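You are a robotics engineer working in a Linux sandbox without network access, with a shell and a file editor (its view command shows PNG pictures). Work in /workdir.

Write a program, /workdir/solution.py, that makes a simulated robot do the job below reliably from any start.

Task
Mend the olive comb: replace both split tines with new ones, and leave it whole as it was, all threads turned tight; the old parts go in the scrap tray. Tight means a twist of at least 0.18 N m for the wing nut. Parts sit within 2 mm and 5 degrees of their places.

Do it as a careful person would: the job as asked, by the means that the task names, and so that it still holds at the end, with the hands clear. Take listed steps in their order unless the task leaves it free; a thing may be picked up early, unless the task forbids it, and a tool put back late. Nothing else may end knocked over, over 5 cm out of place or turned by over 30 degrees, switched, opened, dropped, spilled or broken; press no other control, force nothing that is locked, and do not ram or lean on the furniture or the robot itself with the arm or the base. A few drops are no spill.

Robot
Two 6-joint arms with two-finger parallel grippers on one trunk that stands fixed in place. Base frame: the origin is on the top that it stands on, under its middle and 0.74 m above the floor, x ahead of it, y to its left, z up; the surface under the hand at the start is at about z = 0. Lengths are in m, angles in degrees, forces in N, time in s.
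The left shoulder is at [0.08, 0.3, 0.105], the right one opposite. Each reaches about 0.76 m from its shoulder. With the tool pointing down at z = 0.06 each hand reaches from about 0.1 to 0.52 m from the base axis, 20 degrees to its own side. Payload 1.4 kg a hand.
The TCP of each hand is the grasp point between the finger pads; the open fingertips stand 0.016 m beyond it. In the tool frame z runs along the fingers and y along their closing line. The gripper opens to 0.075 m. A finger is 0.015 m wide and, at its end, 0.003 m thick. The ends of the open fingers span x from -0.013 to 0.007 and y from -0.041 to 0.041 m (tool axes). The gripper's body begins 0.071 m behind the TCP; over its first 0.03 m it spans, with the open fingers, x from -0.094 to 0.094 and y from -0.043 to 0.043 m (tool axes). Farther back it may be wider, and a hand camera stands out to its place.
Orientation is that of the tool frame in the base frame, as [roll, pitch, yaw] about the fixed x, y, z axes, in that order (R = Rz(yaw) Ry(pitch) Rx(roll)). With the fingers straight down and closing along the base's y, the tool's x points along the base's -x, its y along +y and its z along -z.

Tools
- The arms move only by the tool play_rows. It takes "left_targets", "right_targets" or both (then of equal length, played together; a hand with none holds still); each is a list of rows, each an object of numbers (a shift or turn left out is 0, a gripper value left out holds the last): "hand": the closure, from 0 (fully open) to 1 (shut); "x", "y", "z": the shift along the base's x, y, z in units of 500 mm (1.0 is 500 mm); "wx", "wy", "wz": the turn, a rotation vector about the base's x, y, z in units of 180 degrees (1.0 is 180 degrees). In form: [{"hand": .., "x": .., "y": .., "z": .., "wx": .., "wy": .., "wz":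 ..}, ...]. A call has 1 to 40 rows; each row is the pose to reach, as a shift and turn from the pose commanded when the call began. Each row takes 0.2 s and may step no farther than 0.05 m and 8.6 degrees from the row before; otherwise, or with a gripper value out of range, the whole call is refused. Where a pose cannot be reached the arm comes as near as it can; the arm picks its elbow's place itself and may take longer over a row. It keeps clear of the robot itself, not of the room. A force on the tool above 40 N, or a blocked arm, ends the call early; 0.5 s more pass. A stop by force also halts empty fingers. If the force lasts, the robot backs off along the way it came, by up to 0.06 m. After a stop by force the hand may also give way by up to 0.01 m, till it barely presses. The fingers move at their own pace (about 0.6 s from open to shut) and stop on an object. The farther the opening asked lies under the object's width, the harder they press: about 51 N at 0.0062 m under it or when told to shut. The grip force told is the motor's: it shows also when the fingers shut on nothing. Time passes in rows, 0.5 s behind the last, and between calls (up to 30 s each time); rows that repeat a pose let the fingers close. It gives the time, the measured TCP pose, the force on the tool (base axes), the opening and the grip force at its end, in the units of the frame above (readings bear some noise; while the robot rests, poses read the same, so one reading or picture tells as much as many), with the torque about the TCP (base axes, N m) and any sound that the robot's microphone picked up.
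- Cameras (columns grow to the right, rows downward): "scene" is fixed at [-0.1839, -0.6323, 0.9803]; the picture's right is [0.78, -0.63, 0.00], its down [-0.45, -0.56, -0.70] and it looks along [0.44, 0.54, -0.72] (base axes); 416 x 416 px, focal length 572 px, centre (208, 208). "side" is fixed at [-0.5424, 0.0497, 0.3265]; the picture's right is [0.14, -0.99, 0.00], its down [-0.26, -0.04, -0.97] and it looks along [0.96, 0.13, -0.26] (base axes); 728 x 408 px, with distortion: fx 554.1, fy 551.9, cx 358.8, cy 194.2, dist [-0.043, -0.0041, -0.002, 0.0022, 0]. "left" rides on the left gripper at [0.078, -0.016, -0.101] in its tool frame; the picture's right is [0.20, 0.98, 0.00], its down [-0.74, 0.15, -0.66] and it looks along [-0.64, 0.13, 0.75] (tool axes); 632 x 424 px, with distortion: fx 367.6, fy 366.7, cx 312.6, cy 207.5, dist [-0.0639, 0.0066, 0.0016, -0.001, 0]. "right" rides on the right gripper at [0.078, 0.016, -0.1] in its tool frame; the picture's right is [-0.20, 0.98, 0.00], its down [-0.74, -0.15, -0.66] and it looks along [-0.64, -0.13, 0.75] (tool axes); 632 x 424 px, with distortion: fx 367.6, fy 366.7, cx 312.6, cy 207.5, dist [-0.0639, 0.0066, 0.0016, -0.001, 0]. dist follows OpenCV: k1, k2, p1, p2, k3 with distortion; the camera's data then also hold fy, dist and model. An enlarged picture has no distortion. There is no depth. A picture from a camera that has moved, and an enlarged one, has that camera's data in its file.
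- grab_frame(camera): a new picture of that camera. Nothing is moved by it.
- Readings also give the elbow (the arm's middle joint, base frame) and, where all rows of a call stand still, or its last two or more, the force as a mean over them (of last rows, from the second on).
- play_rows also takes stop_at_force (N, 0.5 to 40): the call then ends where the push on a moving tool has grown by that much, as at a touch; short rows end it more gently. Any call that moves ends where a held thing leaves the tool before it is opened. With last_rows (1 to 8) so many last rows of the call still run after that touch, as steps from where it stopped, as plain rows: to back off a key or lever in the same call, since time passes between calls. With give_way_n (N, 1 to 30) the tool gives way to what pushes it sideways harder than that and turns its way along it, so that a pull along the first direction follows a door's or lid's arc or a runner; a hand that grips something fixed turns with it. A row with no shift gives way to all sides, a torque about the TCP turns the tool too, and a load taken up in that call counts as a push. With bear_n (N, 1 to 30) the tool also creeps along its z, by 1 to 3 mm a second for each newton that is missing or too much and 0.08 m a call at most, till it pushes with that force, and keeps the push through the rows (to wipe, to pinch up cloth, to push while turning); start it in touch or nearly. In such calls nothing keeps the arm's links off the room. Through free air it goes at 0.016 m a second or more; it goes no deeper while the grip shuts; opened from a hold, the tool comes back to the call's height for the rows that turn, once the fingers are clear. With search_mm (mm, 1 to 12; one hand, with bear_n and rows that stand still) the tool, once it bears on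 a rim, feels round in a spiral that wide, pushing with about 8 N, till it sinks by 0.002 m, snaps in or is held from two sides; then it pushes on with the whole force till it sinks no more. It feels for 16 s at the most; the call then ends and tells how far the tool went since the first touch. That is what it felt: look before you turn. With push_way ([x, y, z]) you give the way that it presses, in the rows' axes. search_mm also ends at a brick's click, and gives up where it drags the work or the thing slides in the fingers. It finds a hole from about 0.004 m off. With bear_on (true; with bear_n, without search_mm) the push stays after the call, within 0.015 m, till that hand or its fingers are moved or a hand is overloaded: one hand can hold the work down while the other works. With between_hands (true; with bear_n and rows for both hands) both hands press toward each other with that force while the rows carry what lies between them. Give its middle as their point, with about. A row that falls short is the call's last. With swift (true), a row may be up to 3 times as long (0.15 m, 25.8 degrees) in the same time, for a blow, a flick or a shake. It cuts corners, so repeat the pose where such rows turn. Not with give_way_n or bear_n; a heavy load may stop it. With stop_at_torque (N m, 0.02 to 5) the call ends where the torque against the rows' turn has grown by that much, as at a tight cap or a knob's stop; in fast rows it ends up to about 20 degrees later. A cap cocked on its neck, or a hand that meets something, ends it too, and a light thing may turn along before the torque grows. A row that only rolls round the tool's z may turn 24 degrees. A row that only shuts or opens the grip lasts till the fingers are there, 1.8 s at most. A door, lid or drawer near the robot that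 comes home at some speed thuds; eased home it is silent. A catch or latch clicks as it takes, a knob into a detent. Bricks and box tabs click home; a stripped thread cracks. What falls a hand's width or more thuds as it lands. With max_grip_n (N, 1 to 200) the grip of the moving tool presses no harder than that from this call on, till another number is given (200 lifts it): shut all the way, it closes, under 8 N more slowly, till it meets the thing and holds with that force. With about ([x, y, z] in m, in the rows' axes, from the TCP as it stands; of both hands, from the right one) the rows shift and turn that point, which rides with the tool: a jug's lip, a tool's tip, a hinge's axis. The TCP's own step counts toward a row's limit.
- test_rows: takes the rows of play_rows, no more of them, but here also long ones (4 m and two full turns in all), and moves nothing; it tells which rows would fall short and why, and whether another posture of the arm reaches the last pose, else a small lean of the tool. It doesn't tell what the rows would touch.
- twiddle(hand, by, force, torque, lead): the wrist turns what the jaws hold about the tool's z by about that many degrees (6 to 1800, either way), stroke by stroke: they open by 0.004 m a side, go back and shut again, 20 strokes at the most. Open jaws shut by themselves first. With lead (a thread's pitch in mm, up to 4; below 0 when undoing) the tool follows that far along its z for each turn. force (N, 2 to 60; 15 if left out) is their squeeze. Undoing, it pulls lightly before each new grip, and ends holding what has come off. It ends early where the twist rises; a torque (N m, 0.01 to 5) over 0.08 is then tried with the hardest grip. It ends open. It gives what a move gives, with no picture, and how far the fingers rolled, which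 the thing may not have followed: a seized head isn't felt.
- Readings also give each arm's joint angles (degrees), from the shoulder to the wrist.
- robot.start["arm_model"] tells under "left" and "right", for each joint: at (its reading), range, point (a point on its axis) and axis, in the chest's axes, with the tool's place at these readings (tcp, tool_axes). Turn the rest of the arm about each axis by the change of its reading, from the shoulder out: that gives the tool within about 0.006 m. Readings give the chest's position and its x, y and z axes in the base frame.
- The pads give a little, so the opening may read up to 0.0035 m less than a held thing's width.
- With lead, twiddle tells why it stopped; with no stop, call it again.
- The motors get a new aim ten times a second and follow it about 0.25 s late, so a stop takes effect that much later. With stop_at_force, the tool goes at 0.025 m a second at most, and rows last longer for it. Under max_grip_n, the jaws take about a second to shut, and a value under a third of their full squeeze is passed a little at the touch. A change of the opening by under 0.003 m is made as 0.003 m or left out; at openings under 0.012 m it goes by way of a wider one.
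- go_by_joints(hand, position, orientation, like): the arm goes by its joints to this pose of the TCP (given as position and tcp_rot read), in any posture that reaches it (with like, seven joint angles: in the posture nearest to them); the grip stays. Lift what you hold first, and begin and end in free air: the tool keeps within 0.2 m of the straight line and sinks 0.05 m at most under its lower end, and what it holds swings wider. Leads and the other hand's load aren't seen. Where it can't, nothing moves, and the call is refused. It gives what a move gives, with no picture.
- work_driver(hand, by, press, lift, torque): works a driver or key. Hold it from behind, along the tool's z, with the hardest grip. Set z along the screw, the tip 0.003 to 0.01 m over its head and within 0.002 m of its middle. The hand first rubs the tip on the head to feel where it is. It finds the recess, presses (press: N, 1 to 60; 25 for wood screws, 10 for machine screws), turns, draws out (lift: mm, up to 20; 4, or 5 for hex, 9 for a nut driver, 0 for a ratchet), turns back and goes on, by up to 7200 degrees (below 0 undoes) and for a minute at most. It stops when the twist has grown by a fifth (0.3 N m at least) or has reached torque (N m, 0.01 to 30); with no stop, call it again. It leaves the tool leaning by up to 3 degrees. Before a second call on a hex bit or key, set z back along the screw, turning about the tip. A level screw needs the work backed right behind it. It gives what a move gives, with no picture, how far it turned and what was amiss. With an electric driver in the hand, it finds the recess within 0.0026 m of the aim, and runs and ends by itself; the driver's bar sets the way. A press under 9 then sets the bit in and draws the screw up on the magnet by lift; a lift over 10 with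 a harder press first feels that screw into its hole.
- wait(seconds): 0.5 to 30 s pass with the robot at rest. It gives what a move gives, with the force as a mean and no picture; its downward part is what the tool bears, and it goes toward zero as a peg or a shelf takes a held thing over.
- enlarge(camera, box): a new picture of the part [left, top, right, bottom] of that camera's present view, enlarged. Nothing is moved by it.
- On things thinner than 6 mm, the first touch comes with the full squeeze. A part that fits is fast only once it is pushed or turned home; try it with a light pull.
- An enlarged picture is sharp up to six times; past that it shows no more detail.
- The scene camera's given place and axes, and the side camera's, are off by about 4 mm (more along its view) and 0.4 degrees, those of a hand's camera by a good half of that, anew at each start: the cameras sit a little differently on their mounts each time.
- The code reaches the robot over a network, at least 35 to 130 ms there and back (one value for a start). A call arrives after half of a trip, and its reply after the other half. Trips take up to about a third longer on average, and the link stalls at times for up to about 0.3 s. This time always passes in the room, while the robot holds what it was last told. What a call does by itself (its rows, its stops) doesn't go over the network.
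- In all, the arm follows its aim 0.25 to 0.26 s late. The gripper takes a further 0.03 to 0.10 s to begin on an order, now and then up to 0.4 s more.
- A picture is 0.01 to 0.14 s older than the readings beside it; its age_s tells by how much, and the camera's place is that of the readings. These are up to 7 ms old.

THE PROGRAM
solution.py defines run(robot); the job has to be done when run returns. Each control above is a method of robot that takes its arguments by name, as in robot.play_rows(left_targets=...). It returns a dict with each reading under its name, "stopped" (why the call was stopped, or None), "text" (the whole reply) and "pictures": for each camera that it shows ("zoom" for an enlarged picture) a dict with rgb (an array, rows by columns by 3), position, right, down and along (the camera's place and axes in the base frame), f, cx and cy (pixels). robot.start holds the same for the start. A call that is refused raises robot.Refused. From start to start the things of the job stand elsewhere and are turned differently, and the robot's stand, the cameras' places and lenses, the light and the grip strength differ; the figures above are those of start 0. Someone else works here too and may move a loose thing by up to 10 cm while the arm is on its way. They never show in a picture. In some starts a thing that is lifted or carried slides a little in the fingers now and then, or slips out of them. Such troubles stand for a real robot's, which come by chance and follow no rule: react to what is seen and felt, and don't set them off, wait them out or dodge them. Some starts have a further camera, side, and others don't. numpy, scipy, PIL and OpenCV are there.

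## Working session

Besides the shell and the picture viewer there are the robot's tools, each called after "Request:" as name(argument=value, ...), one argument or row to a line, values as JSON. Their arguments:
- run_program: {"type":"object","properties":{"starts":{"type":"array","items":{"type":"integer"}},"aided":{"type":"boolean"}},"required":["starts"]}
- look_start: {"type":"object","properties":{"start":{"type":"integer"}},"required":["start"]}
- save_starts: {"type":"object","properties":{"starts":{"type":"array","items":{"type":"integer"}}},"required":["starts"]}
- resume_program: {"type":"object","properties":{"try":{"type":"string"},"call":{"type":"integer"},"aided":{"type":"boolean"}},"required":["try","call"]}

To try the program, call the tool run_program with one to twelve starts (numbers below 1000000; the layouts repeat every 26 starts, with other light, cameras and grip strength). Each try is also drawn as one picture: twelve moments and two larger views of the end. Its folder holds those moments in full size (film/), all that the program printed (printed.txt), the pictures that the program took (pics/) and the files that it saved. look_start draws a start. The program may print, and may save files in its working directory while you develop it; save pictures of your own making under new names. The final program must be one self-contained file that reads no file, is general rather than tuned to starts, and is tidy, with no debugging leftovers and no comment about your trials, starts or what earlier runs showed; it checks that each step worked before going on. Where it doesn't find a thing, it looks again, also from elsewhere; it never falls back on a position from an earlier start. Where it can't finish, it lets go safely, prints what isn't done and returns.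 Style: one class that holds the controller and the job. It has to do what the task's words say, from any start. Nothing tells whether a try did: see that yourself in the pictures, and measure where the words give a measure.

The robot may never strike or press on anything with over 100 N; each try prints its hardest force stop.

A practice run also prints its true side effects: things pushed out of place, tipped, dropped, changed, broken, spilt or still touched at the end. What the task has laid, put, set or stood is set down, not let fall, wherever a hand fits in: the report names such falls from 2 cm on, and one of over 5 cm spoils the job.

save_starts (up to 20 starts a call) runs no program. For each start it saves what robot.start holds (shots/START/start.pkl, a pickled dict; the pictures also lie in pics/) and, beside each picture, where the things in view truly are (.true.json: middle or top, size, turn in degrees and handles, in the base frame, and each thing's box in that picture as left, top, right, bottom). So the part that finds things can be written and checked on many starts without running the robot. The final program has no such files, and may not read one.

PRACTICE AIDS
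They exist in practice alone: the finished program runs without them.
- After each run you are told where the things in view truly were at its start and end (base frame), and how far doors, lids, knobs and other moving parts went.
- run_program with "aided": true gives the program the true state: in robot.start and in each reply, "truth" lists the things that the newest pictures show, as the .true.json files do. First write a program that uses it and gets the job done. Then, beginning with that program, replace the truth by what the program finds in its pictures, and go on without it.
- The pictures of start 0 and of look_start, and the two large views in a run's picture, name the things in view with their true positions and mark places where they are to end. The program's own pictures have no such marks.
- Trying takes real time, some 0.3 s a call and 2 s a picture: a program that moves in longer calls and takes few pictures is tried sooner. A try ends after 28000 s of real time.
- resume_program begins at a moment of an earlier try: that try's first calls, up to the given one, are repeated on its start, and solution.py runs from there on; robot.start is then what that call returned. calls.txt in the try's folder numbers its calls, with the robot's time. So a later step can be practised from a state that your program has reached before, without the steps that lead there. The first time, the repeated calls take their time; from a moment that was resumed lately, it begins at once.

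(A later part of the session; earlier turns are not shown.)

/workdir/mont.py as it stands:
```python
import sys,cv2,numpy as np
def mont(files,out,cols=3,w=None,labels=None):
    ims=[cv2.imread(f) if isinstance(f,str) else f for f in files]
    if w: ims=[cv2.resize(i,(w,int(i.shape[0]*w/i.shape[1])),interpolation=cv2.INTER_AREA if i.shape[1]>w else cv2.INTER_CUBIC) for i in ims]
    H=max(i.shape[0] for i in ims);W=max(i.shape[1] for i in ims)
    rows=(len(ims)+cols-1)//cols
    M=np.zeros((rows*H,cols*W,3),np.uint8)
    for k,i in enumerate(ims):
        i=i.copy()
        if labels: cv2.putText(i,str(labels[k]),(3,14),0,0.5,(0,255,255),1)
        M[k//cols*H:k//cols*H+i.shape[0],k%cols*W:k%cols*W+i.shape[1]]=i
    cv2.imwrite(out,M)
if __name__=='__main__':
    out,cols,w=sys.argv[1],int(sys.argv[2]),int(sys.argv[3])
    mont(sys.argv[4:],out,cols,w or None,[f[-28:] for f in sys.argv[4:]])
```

```bash
cd /workdir && cat src/a_geom.py && cat src/b_shapes.py
```

```text
"""Mend the olive comb: nuts off, keeper bar off, swap the split tines, bar on, nuts tight.

Lengths are in millimetres and angles in degrees; poses are 4 x 4 matrices, and most helpers
take whole arrays of them. Things are found by matching solid models to the pictures, and every
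motion is planned against those models.
"""
from functools import lru_cache
from types import SimpleNamespace as Record

import cv2
import numpy as np
from numpy.linalg import inv, norm
from scipy.optimize import least_squares
from scipy.sparse.csgraph import dijkstra
from scipy.spatial import Delaunay
from scipy.spatial.transform import Rotation

# ---------------------------------------------------------------------------------- geometry

RAD = np.pi / 180
EYE = np.eye(4)


def move(x=0.0, y=0.0, z=0.0):
    shift = np.stack(np.broadcast_arrays(x, y, z), -1)
    pose = np.tile(EYE, shift.shape[:-1] + (1, 1))
    pose[..., :3, 3] = shift
    return pose


def spin(axis, angle):
    i, j = {"x": (1, 2), "y": (2, 0), "z": (0, 1)}[axis]
    pose = np.tile(EYE, np.shape(angle) + (1, 1))
    pose[..., i, i] = pose[..., j, j] = np.cos(np.radians(angle))
    pose[..., j, i] = np.sin(np.radians(angle))
    pose[..., i, j] = -pose[..., j, i]
    return pose


def planar(x, y, yaw):
    return move(x, y) @ spin("z", yaw)


def from_vector(vector):
    """The pose with this shift and rotation vector."""
    vector = np.asarray(vector, float)
    pose = move(*vector[..., :3].T)
    pose[..., :3, :3] = Rotation.from_rotvec(vector[..., 3:] * RAD).as_matrix()
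    return pose


def to_vector(pose):
    turn = Rotation.from_matrix(pose[..., :3, :3]).as_rotvec() / RAD
    return np.concatenate([pose[..., :3, 3], turn], -1)


def difference(start, end):
    """Shift and rotation vector, in base axes, from one pose to another."""
    vector = to_vector(end @ inv(start))
    vector[..., :3] = end[..., :3, 3] - start[..., :3, 3]
    return vector


def eased(steps):
    """Shares of a way that is so many steps long, with half a step at either end."""
    count = max(int(np.ceil(steps)), 1)
    return np.minimum((np.arange(count + 1) + 0.5) / count, 1)


def line(start, end, step=20.0, turn=7.0):
    """Poses along the straight way to end, at most so far apart."""
    way = difference(start, end)
    parts = from_vector(eased(max(norm(way[:3]) / step, norm(way[3:]) / turn))[:, None] * way)
    parts[:, :3, :3] = parts[:, :3, :3] @ start[:3, :3]
    parts[:, :3, 3] += start[:3, 3]
    return parts


def is_near(start, end, shift, turn):
    way = difference(start, end)
    return norm(way[:3]) < shift and norm(way[3:]) < turn


def apply(pose, points):
    """Points (rows) taken through one pose or through each of many."""
    points = np.asarray(points, float)
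    shift = pose[..., :3, 3] if points.ndim == 1 else pose[..., None, :3, 3]
    return points @ np.swapaxes(pose[..., :3, :3], -1, -2) + shift


def wrap(angle, period=360):
    return (angle + period / 2) % period - period / 2


def yaw_of(pose):
    return np.arctan2(pose[..., 1, 0], pose[..., 0, 0]) / RAD


def lean_of(pose):
    return np.arccos(np.clip(pose[..., 2, 2], -1, 1)) / RAD


def flatten(pose):
    return planar(pose[0, 3], pose[1, 3], yaw_of(pose))


def grid(*axes):
    """Every combination of the values given, as one flat array for each."""
    return [values.ravel().astype(float) for values in np.meshgrid(*axes, indexing="ij")]


def shortest_path(lengths, linked):
    """Nodes on a way from node 0 to node 1, testing only the links that it would use."""
    for _ in range(70):
        totals, before = dijkstra(lengths, indices=0, return_predecessors=True)
        if not np.isfinite(totals[1]):
            break
        path = [1]
        while path[0]:
            path.insert(0, before[path[0]])
        blocked = [(i, j) for i, j in zip(path, path[1:]) if not linked(i, j)]
        if not blocked:
            short = [0]
            while short[-1] != 1:
                short.append(next(j for j in path[::-1] if linked(short[-1], j)))
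            return short
        for i, j in blocked:
            lengths[i, j] = lengths[j, i] = np.inf
    return None


def spread(shift, turn, frame=EYE):
    """Covariance of a small motion with these deviations along and about a frame's axes."""
    axes = frame[:3, :3]
    lever = np.cross(np.eye(3), frame[:3, 3]) @ axes * RAD
    carry = np.block([[axes, lever], [np.zeros((3, 3)), axes]])
    deviation = np.r_[np.broadcast_to(shift, 3), np.broadcast_to(turn, 3)]
    return carry @ np.diag(deviation ** 2.0) @ carry.T


# -------------------------------------------------------------------------------------- arms

SIDES = {"left": 1, "right": -1}
LOWEST = np.array([-146, -86, 8, -86.5, -84, -116])
HIGHEST = np.array([146, 115, 172, 86.5, 84, 116])
UPPER_ARM, FOREARM, FOREARM_BEND = 264, np.hypot(245, 60), np.arctan2(60, 245)
WRIST_TO_TOOL = move(166.3, 0, -44) @ spin("y", 90)
DOWNWARD = spin("x", 180)
WIDEST = 75
LAG = 0.3  # a joint comes to rest so far short of its command
STIFFNESS = np.array([1.4, 1.4, 1.4, 0.175, 0.175, 0.12])  # N m for a degree
NIP = move(1, 0, 10)  # the point between the fingertips at which parts are held


def link_frames(hand, joints):
    """Frames of the six links and of the tool."""
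    q = np.moveaxis(np.asarray(joints, float), -1, 0)
    steps = [move(20) @ spin("y", q[1]), move(z=UPPER_ARM) @ spin("y", q[2] - 90),
             move(245, 0, 60) @ spin("y", q[3]), move(74) @ spin("z", q[4]), spin("x", q[5]),
             WRIST_TO_TOOL]
    frames = [move(60, 300 * SIDES[hand], 105) @ spin("z", q[0])]
    for step in steps:
        frames.append(frames[-1] @ step)
    return frames


def tool_pose(hand, joints):
    return link_frames(hand, joints)[-1]


def joints_for(hand, poses):
    """Joint angles for tool poses; the elbow is straight where a pose is too far."""
    wrist = poses @ inv(WRIST_TO_TOOL)
    x, y, z = np.moveaxis(wrist[..., :3, 3] - [60, 300 * SIDES[hand], 105], -1, 0)
    swing = np.arctan2(y, x) / RAD
    axes = spin("z", -swing) @ wrist
    pitch = np.arctan2(-axes[..., 2, 0], axes[..., 0, 0])
    out, up = np.hypot(x, y) - 20 - 74 * np.cos(pitch), z + 74 * np.sin(pitch)
    cosine = (out ** 2 + up ** 2 - UPPER_ARM ** 2 - FOREARM ** 2) / (2 * UPPER_ARM * FOREARM)
    bend = np.arccos(np.clip(cosine, -1, 1))
    shoulder = np.arctan2(out, up) - np.arctan2(FOREARM * np.sin(bend),
                                                UPPER_ARM + FOREARM * np.cos(bend))
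    elbow = bend + FOREARM_BEND
    return np.stack([swing, shoulder / RAD, elbow / RAD,
                     wrap((pitch - shoulder - elbow) / RAD + 90),
                     np.arcsin(np.clip(axes[..., 1, 0], -1, 1)) / RAD,
                     np.arctan2(-axes[..., 1, 2], axes[..., 1, 1]) / RAD], -1)


def strain(hand, joints):
    """How far the joints' commands must lead for the tool to press down with one newton."""
    nudged = tool_pose(hand, joints[..., None, :] + 0.01 * np.eye(7, 6)) @ NIP
    return (nudged[..., 6:, 2, 3] - nudged[..., :6, 2, 3]) / (10 * RAD) / STIFFNESS


def grip_pose(height, tilt):
    """The tool holding an upright part at this height, with the camera's side lowered by tilt."""
    return move(z=height) @ spin("y", tilt) @ DOWNWARD @ inv(NIP)


def joint_room(joints):
    """Degrees left to the nearest joint limit or to a stretched elbow."""
    room = np.minimum(joints - LOWEST, HIGHEST - joints).min(-1)
    return np.minimum(room, joints[..., 2] - 28)


def joint_distance(a, b):
    """Rough length of the hand's way between two postures."""
    return norm((a - b) * [6, 6, 5, 3.5, 3, 1.5], axis=-1)


def joint_line(a, b, step):
    steps = max(joint_distance(a, b), 3 * np.abs(b - a)[3:].sum(), 3 * abs((b - a)[1:4].sum()))
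    return a + eased(steps / step)[:, None] * (b - a)


def beads(start, end, radius, count):
    return np.c_[np.linspace(start, end, count), np.full(count, radius)]


# Spheres (x, y, z, radius) that cover each link, in its own frame.
LINK_SPHERES = [
    beads((0, 0, -70), (20, 0, 0), 48, 3),
    beads((0, 0, 45), (0, 0, 220), 37, 6),
    np.vstack([[(0, 0, 0, 50), (20, 0, 55, 50)], beads((70, 0, 60), (205, 0, 60), 36, 5)]),
    np.array([(0, 0, 0, 45), (45, 0, 35, 38)]),
    np.array([(0, 0, 60, 45), (0, 0, 0, 38)]),
    beads((26, 0, 0), (60, 0, 0), 37, 2),
]
# Sections of a finger in the tool frame: z, back x, front x, inner and outer distance from the pad.
FINGER_SECTIONS = np.array([
    (-45.7, -53.2, 6.9, 2.8, 21.6), (-13.3, -30.3, 7.0, 0.9, 8.0), (-3.3, -21.1, 6.6, 0.25, 6.2),
    (13.7, -5.6, 6.6, 0.0, 3.2), (15.3, -3.4, 6.7, 0.0, 2.6)])


@lru_cache
def hand_spheres(hand, opening):
    """Points on the fingers and spheres on their slides, the palm and the camera."""
    finger = []
    for z in np.linspace(-45.7, 15.3, 15):
        back, front, inner, outer = (np.interp(z, FINGER_SECTIONS[:, 0], FINGER_SECTIONS[:, k])
                                     for k in range(1, 5))
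        finger += [(x, outer, z, 0) for x in np.linspace(back, front, int(front - back) // 8 + 2)]
        finger += [(x, y, z, 0) for x in (back, front) for y in (inner, (inner + outer) / 2)]
    finger += [(x, y, -58 if x < -62 else -53, 6) for x in range(-88, 3, 10) for y in (8, 20)]
    finger = np.array(finger) + [0, opening / 2, 0, 0]
    palm = np.stack(grid(np.linspace(-82, -4, 6), np.linspace(-33, 33, 5), [-79], [12]), -1)
    side = -SIDES[hand]
    camera = np.vstack([beads((0, 8 * side, -122), (66, 16 * side, -122), 9, 6),
                        [(87, 18 * side, -111, 26)]])
    return np.vstack([finger, finger * [1, -1, 1, 1], palm, camera])


# ------------------------------------------------------------------------------------ shapes

TABLE, WOOD, GREEN, ORANGE, WHITE, BRASS, STEEL, HOLE, BROWN, FINGER, HIDDEN = range(11)
# Each material's log(red / green) and log(blue / green), less those of the table.
TINTS = np.array([(0, 0), (0.17, -0.36), (-0.75, -0.35), (0.62, -1.2), (-0.05, -0.02),
                  (0.15, -0.85), (-0.1, 0.12), (0, 0), (0.32, -0.2), (-0.03, 0.08), (0, 0)])

TINE_PLACES = (-60, -36, -12, 12, 36, 60)  # along the comb, from the middle of its head
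STUD_PLACES = (-105, 105)
SPARE_PLACES = (-25, 25)
TINE_SEAT, BAR_SEAT, NUT_SEAT, STUD_TOP = 12, 30, 42, 51  # heights over the table
THREAD_END = 49.5  # the height at which a nut leaves its thread
SPARE_SEAT, TRAY_FLOOR = 8, 4
PEG, TINE_LENGTH, PITCH = 14, 92, 1.25
LYING = move(z=6.3) @ spin("y", 94.5) @ move(z=-46)  # a tine on the table
FAR = 30  # gaps wider than this are not told apart


def loft(lower, upper, material):
    """The convex solid between two like polygons, as face planes and edges."""
    lower, upper = np.asarray(lower, float), np.asarray(upper, float)
    n = len(lower)
    i, j = np.arange(n), (np.arange(n) + 1) % n
    corners = np.vstack([lower, upper])
    middle = corners.mean(0)
    caps = [np.cross(end[n // 3] - end[0], end[-(n // 3)] - end[0]) for end in (lower, upper)]
    normals = np.vstack([np.cross(upper[j] - lower, upper - lower[j]), *caps])
    on_face = np.vstack([(lower + upper + lower[j] + upper[j]) / 4, lower[0], upper[0]])
    normals *= (np.sign(((on_face - middle) * normals).sum(1)) / norm(normals, axis=1))[:, None]
    return Record(normals=normals, levels=(normals * on_face).sum(1), material=material,
                  starts=np.vstack([corners, lower]), ends=np.vstack([lower[j], upper[j], upper]),
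                  faces=(np.r_[i, i, i], np.r_[i * 0 + n, i * 0 + n + 1, (i - 1) % n]),
                  middle=middle, radius=norm(corners - middle, axis=1).max())


def rectangle(x0, x1, y0, y1, z):
    return np.array([(x0, y0, z), (x1, y0, z), (x1, y1, z), (x0, y1, z)], float)


def cuboid(half_x, half_y, z0, z1, material):
    return loft(*(rectangle(-half_x, half_x, -half_y, half_y, z) for z in (z0, z1)), material)


def lathe(profile, material, pose=EYE):
    """Solids of revolution about a pose's z, from pairs of radius and height."""
    angles = np.arange(32) * np.pi / 16
    rings = [apply(pose, np.c_[1.003 * r * np.cos(angles), 1.003 * r * np.sin(angles),
                               np.full(32, z)]) for r, z in profile]
    return [loft(rings[k], rings[k + 1], material) for k in range(len(rings) - 1)
            if profile[k + 1][1] > profile[k][1]]


def holes(radius, top, places):
    return [lathe([(radius, top - 1), (radius, top + 0.02)], HOLE, move(x))[0] for x in places]


def finger_solids(opening):
    solids = []
    for side in (-1, 1):
        cuts = [rectangle(back, front, side * (opening / 2 + inner), side * (opening / 2 + outer), z)
                for z, back, front, inner, outer in FINGER_SECTIONS]
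        solids += [loft(a, b, FINGER) for a, b in zip(cuts, cuts[1:])]
    return solids


def hand_cover(opening):
    """Solids a little larger than what a hand's camera sees of its own gripper."""
    solids = [loft(*(rectangle(-100, 14, -65, 65, z) for z in (-100, -60)), HIDDEN)]
    for side in (-1, 1):
        inner, pad = side * (opening / 2 - 1), side * opening / 2
        solids.append(loft(rectangle(-8, 8, inner, pad + 4.5 * side, 17),
                           rectangle(-85, 9, inner, pad + 26 * side, -62), HIDDEN))
    return solids


def border(half_x, half_y):
    along = np.linspace(-0.9, 0.9, 7)
    sides = [np.c_[along * half_x, np.full(7, half_y)], np.c_[np.full(7, half_x), along * half_y]]
    return np.vstack(sides + [-side for side in sides])


def probes(inside, outside, material, weight, pose):
    """Rows of a point, a material and how much it counts for or against a thing to see it there."""
    return np.vstack([np.c_[apply(pose, np.c_[points, np.zeros(len(points))]),
                            np.full((len(points), 2), (material, share * weight / len(points)))]
                      for points, share in ((inside, 1), (outside, -1))])


def patch(half_x, half_y, around, material, weight, pose):
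    inside = np.stack(grid(np.linspace(-0.9, 0.9, 7), np.linspace(-0.8, 0.8, 4)), -1)
    return probes(inside * [half_x, half_y], border(half_x + around, half_y + around),
                  material, weight, pose)


def box_spheres(boxes):
    """Spheres that fill rounded boxes."""
    spheres = []
    for box in boxes:
        axes = [np.linspace(mid - half, mid + half, int(np.ceil(half / 5)) + 1)
                for mid, half in zip(box[:3], box[3:6])]
        spheres.append(np.stack(grid(*axes, [box[6]]), -1))
    return np.vstack(spheres)


def make_shapes():
    """For each kind of thing: solids to see it by, boxes to keep clear of, probes to find it by.

    A box is a row of its middle, its half sizes and a radius that swells and rounds it.
    """
    along = move(z=13.3) @ spin("y", 90)
    body = [cuboid(122, 24, 0, 26, WOOD), *holes(4.3, 26, TINE_PLACES),
            *lathe([(12.3, 122), (12.3, 135)], BRASS, along),
            *lathe([(10.5, 135), (10.5, 147), (12, 175), (12, 230), (8, 238)], WOOD, along)]
    for x in STUD_PLACES:
        body += lathe([(4, 26), (4, 50), (3.3, STUD_TOP)], STEEL, move(x))
    bar = [cuboid(119.9, 16.9, 0.1, 11.7, GREEN), *holes(6.8, 11.7, TINE_PLACES),
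           *holes(4.6, 11.7, STUD_PLACES)]
    tine = [(3, 0), (4, 2), (4, PEG), (8.5, PEG), (8.5, 18), (6, 18), (6, 46.6), (2.83, 89.4),
            (1.55, TINE_LENGTH)]
    tine_boxes = [(0, 0, 27, 0, 0, 21, 6), (0, 0, 16, 6.5, 6.5, 0, 2), (0, 0, 56, 0, 0, 10, 5.2),
                  (0, 0, 73, 0, 0, 8, 4), (0, 0, 85, 0, 0, 4, 3)]
    wing = np.array([(6, 0), (19.5, 13.2), (19.7, 17), (19, 21.2), (12.7, 21.9), (6, 9.9)])
    nut = lathe([(8.7, 0), (7.5, 12.1)], BRASS) + holes(4.25, 12.1, [0])
    nut += [loft(*(np.c_[side * wing[:, 0], np.full(6, y), wing[:, 1]] for y in (-2.4, 2.4)), BRASS)
            for side in (-1, 1)]
    rim = [(0, side * 78, 14, 64, 1, 13, 1) for side in (-1, 1)]
    rim += [(side * 63, 0, 14, 1, 79, 13, 1) for side in (-1, 1)]
    board = loft(rectangle(-210, 210, -97, -94, 1), rectangle(-210, 210, 52, 55, 264), WHITE)
    steps = [(0, -86 + 0.567 * z, z, 200, 0, 0, 12) for z in range(8, 265, 12)]
    upright = move(z=52) @ spin("y", 90)
    table = {
        "body": (body, [(0, 0, 13, 122, 24, 13, 0), (174, 0, 13, 52, 0, 0, 12.5)]
                 + [(x, 0, 36, 0, 0, 11, 4) for x in STUD_PLACES],
                 np.vstack([patch(122, 24, 16, WOOD, 0.6, move(z=18)),
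                            patch(50, 8, 16, WOOD, 1, move(187, 0, 15))])),
        "bar": (bar, [(0, 0, 6, 120, 17, 6, 0)], patch(120, 17, 12, GREEN, 2, move(z=11))),
        "tine": (lathe(tine, ORANGE), tine_boxes, patch(34, 2, 11, ORANGE, 0.4, upright)),
        "split": (lathe(tine, WHITE), tine_boxes, patch(34, 2, 11, WHITE, 0.2, upright)),
        "nut": (nut, [(0, 0, 6, 3, 3, 0.5, 5.5), (0, 0, 15, 17.5, 0, 4.5, 2.4)],
                patch(15, 3, 13, BRASS, 0.2, move(z=12))),
        "block": ([cuboid(50, 22, 0, 22, BROWN), *holes(4.3, 22, SPARE_PLACES)],
                  [(0, 0, 11, 50, 22, 11, 0)], patch(50, 22, 16, BROWN, 0.6, move(z=18))),
        "tray": ([cuboid(64.5, 79.5, 27, 28, STEEL)], rim + [(0, 0, 2, 64, 79, 2, 0)],
                 probes(border(63, 78), np.vstack([border(30, 45), border(92, 107)]),
                        STEEL, 1, move(z=27))),
        "leaflet": ([board], steps + [(0, 30, 50, 210, 67, 50, 0), (0, 78, 130, 210, 19, 130, 0)],
                    patch(210, 151, 18, WHITE, 1, move(0, -22, 132) @ spin("x", 60.5))),
    }
    return {kind: Record(solids=solids, boxes=np.array(boxes, float), probes=points,
                         spheres=None if kind == "leaflet" else box_spheres(boxes))
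            for kind, (solids, boxes, points) in table.items()}


SHAPES = make_shapes()
POLE = np.vstack([beads((0, 0, 5), (0, 0, 45), 64, 2), beads((0, 0, 90), (-380, 0, 900), 42, 22)])
FIXTURES = np.array([(0, 0, 20, 0, 0, 25, 60), (-20, 0, 140, 20, 0, 60, 32),
                     (-120, 0, 380, 70, 0, 180, 32),
                     (60, 300, 0, 40, 104, 4, 0), (60, -300, 0, 40, 104, 4, 0)], float)
LOAD_SPACE = np.array([(0, 0, 55, 125, 20, 55, 0)])  # holds all that the comb or the block carries
OWN_BOXES = [np.array([(8, 0, -50, 8, 0, 50, 46)]), np.array([(0, 0, 132, 0, 0, 132, 36)])]


def near_boxes(spheres, boxes):
    """Which spheres come within FAR of the space that the boxes span."""
    extent = boxes[:, 3:6] + boxes[:, 6:]
    low, high = (boxes[:, :3] - extent).min(0), (boxes[:, :3] + extent).max(0)
    near = np.ones(len(spheres), bool)
    for axis in range(3):
        near &= (np.abs(spheres[:, axis] - (low + high)[axis] / 2) - spheres[:, 3]
                 < (high - low)[axis] / 2 + FAR)
    return near


def moved(pose, spheres):
    """Spheres taken through a pose; columns after the third are kept."""
    return np.c_[apply(pose, spheres[:, :3]), spheres[:, 3:]]


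def lower_gaps(least, spheres, boxes):
    """Lower each set's least gap to that from the boxes; a sphere's fifth column names its set."""
    spheres = spheres[near_boxes(spheres, boxes)]
    beyond = [np.abs(spheres[:, axis, None] - boxes[:, axis]) - boxes[:, 3 + axis] for axis in range(3)]
    outside = np.sqrt(sum(np.maximum(part, 0) ** 2 for part in beyond))
    gaps = outside + np.minimum(np.maximum.reduce(beyond), 0) - boxes[:, 6]
    np.minimum.at(least, spheres[:, 4].astype(int), gaps.min(1) - spheres[:, 3])


def numbered(points, radii):
    """Sets of spheres as rows of middle, radius and the number of the set."""
    count, each = points.shape[:2]
    return np.c_[points.reshape(-1, 3), np.tile(radii, count), np.repeat(np.arange(count), each)]
```

```bash
cd /workdir && awk '$1>=314 && $1<=380' runs/024_start4/log.txt | cut -c1-170
```

```text
314 461 ===== fit the first spare cpu 0
314 461 pick first spare left cost 5.0 rank 3
317 466 match left block q 0.84 n 212 [ 5.1  3.9 -1.6  0.  -0.3 -0.1] False
319 467 match left block q 0.84 n 220 [ 0.5 -0.3 -1.6  0.  -0.2  0.1] False
321 469 closed on first spare 9.0
323 472 closed on first spare 9.0
325 475 match left first spare q 0.80 n 114 [-0.2  0.  -0.6 -0.8 -0.6  0.2] False
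326 475 match left comb q 0.80 n 497 [-5.5  2.5  0.4  0.5  0.   0.5] False
327 476 closed on first spare 9.0
329 477 match left first spare q 0.81 n 115 [ 0.1 -0.  -0.  -0.1 -0.5  0. ] False
330 477 match left comb q 0.79 n 623 [-0.5  0.3  0.9  0.4 -0.1  0.1] False
333 480 before entry [-0.1  0.2 -0.6  0.   0.  -0.1]
334 482 after entry [ -3.4   1.3 -12.    1.    1.8   0.2] [0.5, -0.8, 5.9]
336 483 match left first spare q 0.79 n 115 [ 1.7 -0.3 -0.4 -0.3 -1.5  0.1] False
337 483 match left comb q 0.79 n 618 [ 1.9 -1.7  0.7  0.4 -0.1 -0.3] False
343 488 before entry [-0.5  0.2 -2.   0.3  0.3 -0. ]
344 490 after entry [ -5.2   3.6 -12.    0.9   1.7   0.2] [0.4, -1.6, 5.9]
346 491 match left first spare q 0.77 n 116 [ 1.6  0.1 -0.2  0.  -1.4 -0. ] False
347 491 match left comb q 0.79 n 618 [-0.4  0.5  0.8  0.4 -0.2  0.1] False
353 496 before entry [ 0.6 -0.4  0.2 -0.1 -0.2  0.1]
354 498 after entry [ -4.1   3.8 -11.7   1.5   1.7  -0.1] [0.7, -1.9, 6.6]
356 499 match left first spare q 0.80 n 115 [ 1.5  0.2  0.2  0.1 -1.5 -0.1] False
357 499 match left comb q 0.79 n 591 [ 0.3 -0.6  0.3  0.3 -0.1 -0.1] False
360 502 before entry [ 0.3  0.5 -0.3  0.   0.1 -0.1]
361 504 after entry [ -5.3   3.3 -11.9   1.8   2.6  -0.4] [-0.2, -0.5, 5.9]
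363 505 match left first spare q 0.78 n 116 [ 2.2 -0.1 -0.1 -0.1 -1.8 -0. ] False
364 505 match left comb q 0.79 n 596 [-1.8  1.6  0.6  0.3 -0.   0.3] False
370 510 before entry [ 1.3 -1.3  1.3 -0.  -0.3  0.2]
371 512 after entry [-1.   1.1 -2.   0.8  0.4  0.1] [-0.3, -0.4, 2.0]
375 515 match left comb q 0.81 n 460 [0.6 0.1 0.5 0.4 0.  0.1] False
376 515 match left first spare q 0.86 n 90 [-0.1  0.2 -0.1 -0.  -0.5 -0. ] False
376 515 ===== fit the second spare cpu 2
376 515 pick second spare left cost 4.9 rank 1
378 518 match left block q 0.83 n 152 [-0.1  1.1 -1.7  0.1 -0.3  0. ] False
```

```bash
cd /workdir && cat > t.py <<'E'
from nu import *
log=pickle.load(open('runs/024_start4/calls.pkl','rb'))
for n,k,a,r in log:
    if n in(330,333,334,337):
        print(n,k,[ (t['name'],t.get('centre'),t.get('yaw'),t.get('tilt')) for t in r.get('truth',[]) if t['name'] not in('leaflet',)])
print([t for t in log[16][3]['truth']][:30])
E
python3 t.py | cut -c1-2500; python3 mont.py v/a.png 2 700 runs/024_start4/k/0329.jpg runs/024_start4/k/0330.jpg runs/024_start4/k/0356.jpg runs/024_start4/k/0357.jpg
```

```text
330 enlarge [('olive comb', [0.33, 0.0, 0.026], -93.0, 0), ('tine', [0.336, 0.118, 0.058], -93.0, 0), ('tine', [0.275, 0.265, 0.054], -90.0, 0), ('tine', [0.334, 0.07, 0.058], -94.0, 0), ('tine', [0.332, 0.046, 0.058], -94.0, 0), ('tine', [0.332, 0.022, 0.079], -93.0, 1), ('tine', [0.33, -0.001, 0.058], -93.0, 0), ('keeper bar', [0.162, -0.045, 0.006], -67.0, 0), ('wing nut', [0.221, 0.046, 0.011], -34.0, 0), ('wing nut', [0.22, 0.127, 0.011], -34.0, 0), ('split tine', [0.307, -0.389, 0.01], 141.0, 95), ('split tine', [0.372, -0.383, 0.01], 172.0, 95), ('scrap tray', None, -85.0, None), ('scrap tray', [0.349, -0.386, 0.014], -85.0, 0)]
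333 play_rows [('olive comb', [0.33, 0.0, 0.026], -93.0, 0), ('tine', [0.336, 0.118, 0.058], -93.0, 0), ('tine', [0.275, 0.265, 0.054], -90.0, 0), ('tine', [0.334, 0.07, 0.058], -94.0, 0), ('tine', [0.332, 0.046, 0.058], -94.0, 0), ('tine', [0.331, 0.024, 0.075], -93.0, 2), ('tine', [0.33, -0.001, 0.058], -93.0, 0), ('keeper bar', [0.162, -0.045, 0.006], -67.0, 0), ('wing nut', [0.221, 0.046, 0.011], -34.0, 0), ('wing nut', [0.22, 0.127, 0.011], -34.0, 0), ('split tine', [0.307, -0.389, 0.01], 141.0, 95), ('split tine', [0.372, -0.383, 0.01], 172.0, 95), ('scrap tray', None, -85.0, None), ('scrap tray', [0.349, -0.386, 0.014], -85.0, 0)]
334 play_rows [('olive comb', [0.33, 0.0, 0.026], -93.0, 0), ('tine', [0.336, 0.118, 0.058], -93.0, 0), ('tine', [0.275, 0.265, 0.054], -90.0, 0), ('tine', [0.334, 0.07, 0.058], -94.0, 0), ('tine', [0.332, 0.046, 0.058], -94.0, 0), ('tine', [0.335, 0.022, 0.072], -93.0, 1), ('tine', [0.33, -0.001, 0.058], -93.0, 0), ('keeper bar', [0.162, -0.045, 0.006], -67.0, 0), ('wing nut', [0.221, 0.046, 0.011], -34.0, 0), ('wing nut', [0.22, 0.127, 0.011], -34.0, 0), ('split tine', [0.307, -0.389, 0.01], 141.0, 95), ('split tine', [0.372, -0.383, 0.01], 172.0, 95), ('scrap tray', None, -85.0, None), ('scrap tray', [0.349, -0.386, 0.014], -85.0, 0)]
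337 enlarge [('olive comb', [0.33, 0.0, 0.026], -93.0, 0), ('tine', [0.336, 0.118, 0.058], -93.0, 0), ('tine', [0.275, 0.265, 0.054], -90.0, 0), ('tine', [0.334, 0.07, 0.058], -94.0, 0), ('tine', [0.332, 0.046, 0.058], -94.0, 0), ('tine', [0.329, 0.025, 0.08], -93.0, 1), ('tine', [0.33, -0.001, 0.058], -93.0, 0), ('keeper bar', [0.162, -0.045, 0.006], -67.0, 0), ('wing nut', [0.221, 0.046, 0.011], -34.0, 0), ('wing nut', [0.22, 0.127, 0.011], -34.0, 0), ('split tine', [0.307, -0.389, 0.01], 141.0, 95), ('split tine', [0.372, -0.383, 0.01], 172.0, 95), ('scrap tray', None, -85.0, None), ('scrap tray', [0.349, -0.386, 0.014], -85.0, 0)]
[{'name': 'olive comb', 'centre': [0.33, 0.0, 0.026], 'size': [0.36, 0.048, 0.051], 'yaw': -93.0, 'tilt': 0, 'foot_top_z': [0.0, 0.051]}, {'name': 'tine', 'centre': [0.336, 0.118, 0.058], 'size': [0.017, 0.017, 0.092], 'yaw': -93.0, 'tilt': 0, 'foot_top_z': [0.012, 0.104]}, {'name': 'tine', 'centre': [0.275, 0.265, 0.054], 'size': [0.017, 0.017, 0.092], 'yaw': -90.0, 'tilt': 0, 'foot_top_z': [0.008, 0.1]}, {'name': 'tine', 'centre': [0.334, 0.07, 0.058], 'size': [0.017, 0.017, 0.092], 'yaw': -94.0, 'tilt': 0, 'foot_top_z': [0.012, 0.104]}, {'name': 'tine', 'centre': [0.332, 0.046, 0.058], 'size': [0.017, 0.017, 0.092], 'yaw': -94.0, 'tilt': 0, 'foot_top_z': [0.012, 0.104]}, {'name': 'tine', 'centre': [0.331, 0.023, 0.074], 'size': [0.017, 0.017, 0.092], 'yaw': -93.0, 'tilt': 1, 'foot_top_z': [0.028, 0.12]}, {'name': 'tine', 'centre': [0.33, -0.001, 0.058], 'size': [0.017, 0.017, 0.092], 'yaw': -93.0, 'tilt': 0, 'foot_top_z': [0.012, 0.104]}, {'name': 'keeper bar', 'centre': [0.162, -0.045, 0.006], 'size': [0.24, 0.034, 0.012], 'yaw': -67.0, 'tilt': 0, 'foot_top_z': [0.0, 0.012]}, {'name': 'wing nut', 'centre': [0.221, 0.046, 0.011], 'size':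 [0.04, 0.017, 0.022], 'yaw': -34.0, 'tilt': 0, 'foot_top_z': [0.0, 0.022]}, {'name': 'wing nut', 'centre': [0.22, 0.127, 0.011], 'size': [0.04, 0.017, 0.022], 'yaw': -34.0, 'tilt': 0, 'foot_top_z': [0.0, 0.022]}, {'name': 'split tine', 'centre': [0.307, -0.389, 0.01], 'size': [0.017, 0.017, 0.092], 'yaw': 141.0, 'tilt': 95, 'foot_top_z': [-0.004, 0.024]}, {'name': 'split tine', 'centre': [0.372, -0.383, 0.01], 'size': [0.017, 0.017, 0.092], 'yaw': 172.0, 'tilt': 95, 'foot_top_z': [-0.004, 0.024]}, {'name': 'scrap tray', 'top': [0.349, -0.386, 0.004], 'size': [0.12, 0.15], 'yaw': -85.0}, {'name': 'leaflet', 'centre': [0.554, -0.053, 0.133], 'size': [0.42, 0.193, 0.265], 'yaw': -102.0, 'tilt': 0, 'foot_top_z': [0.0, 0.265]}, {'name': 'scrap tray', 'centre': [0.349, -0.386, 0.014], 'size': [0.13, 0.16, 0.028], 'yaw': -85.0, 'tilt': 0, 'foot_top_z': [0.0, 0.028]}]
```

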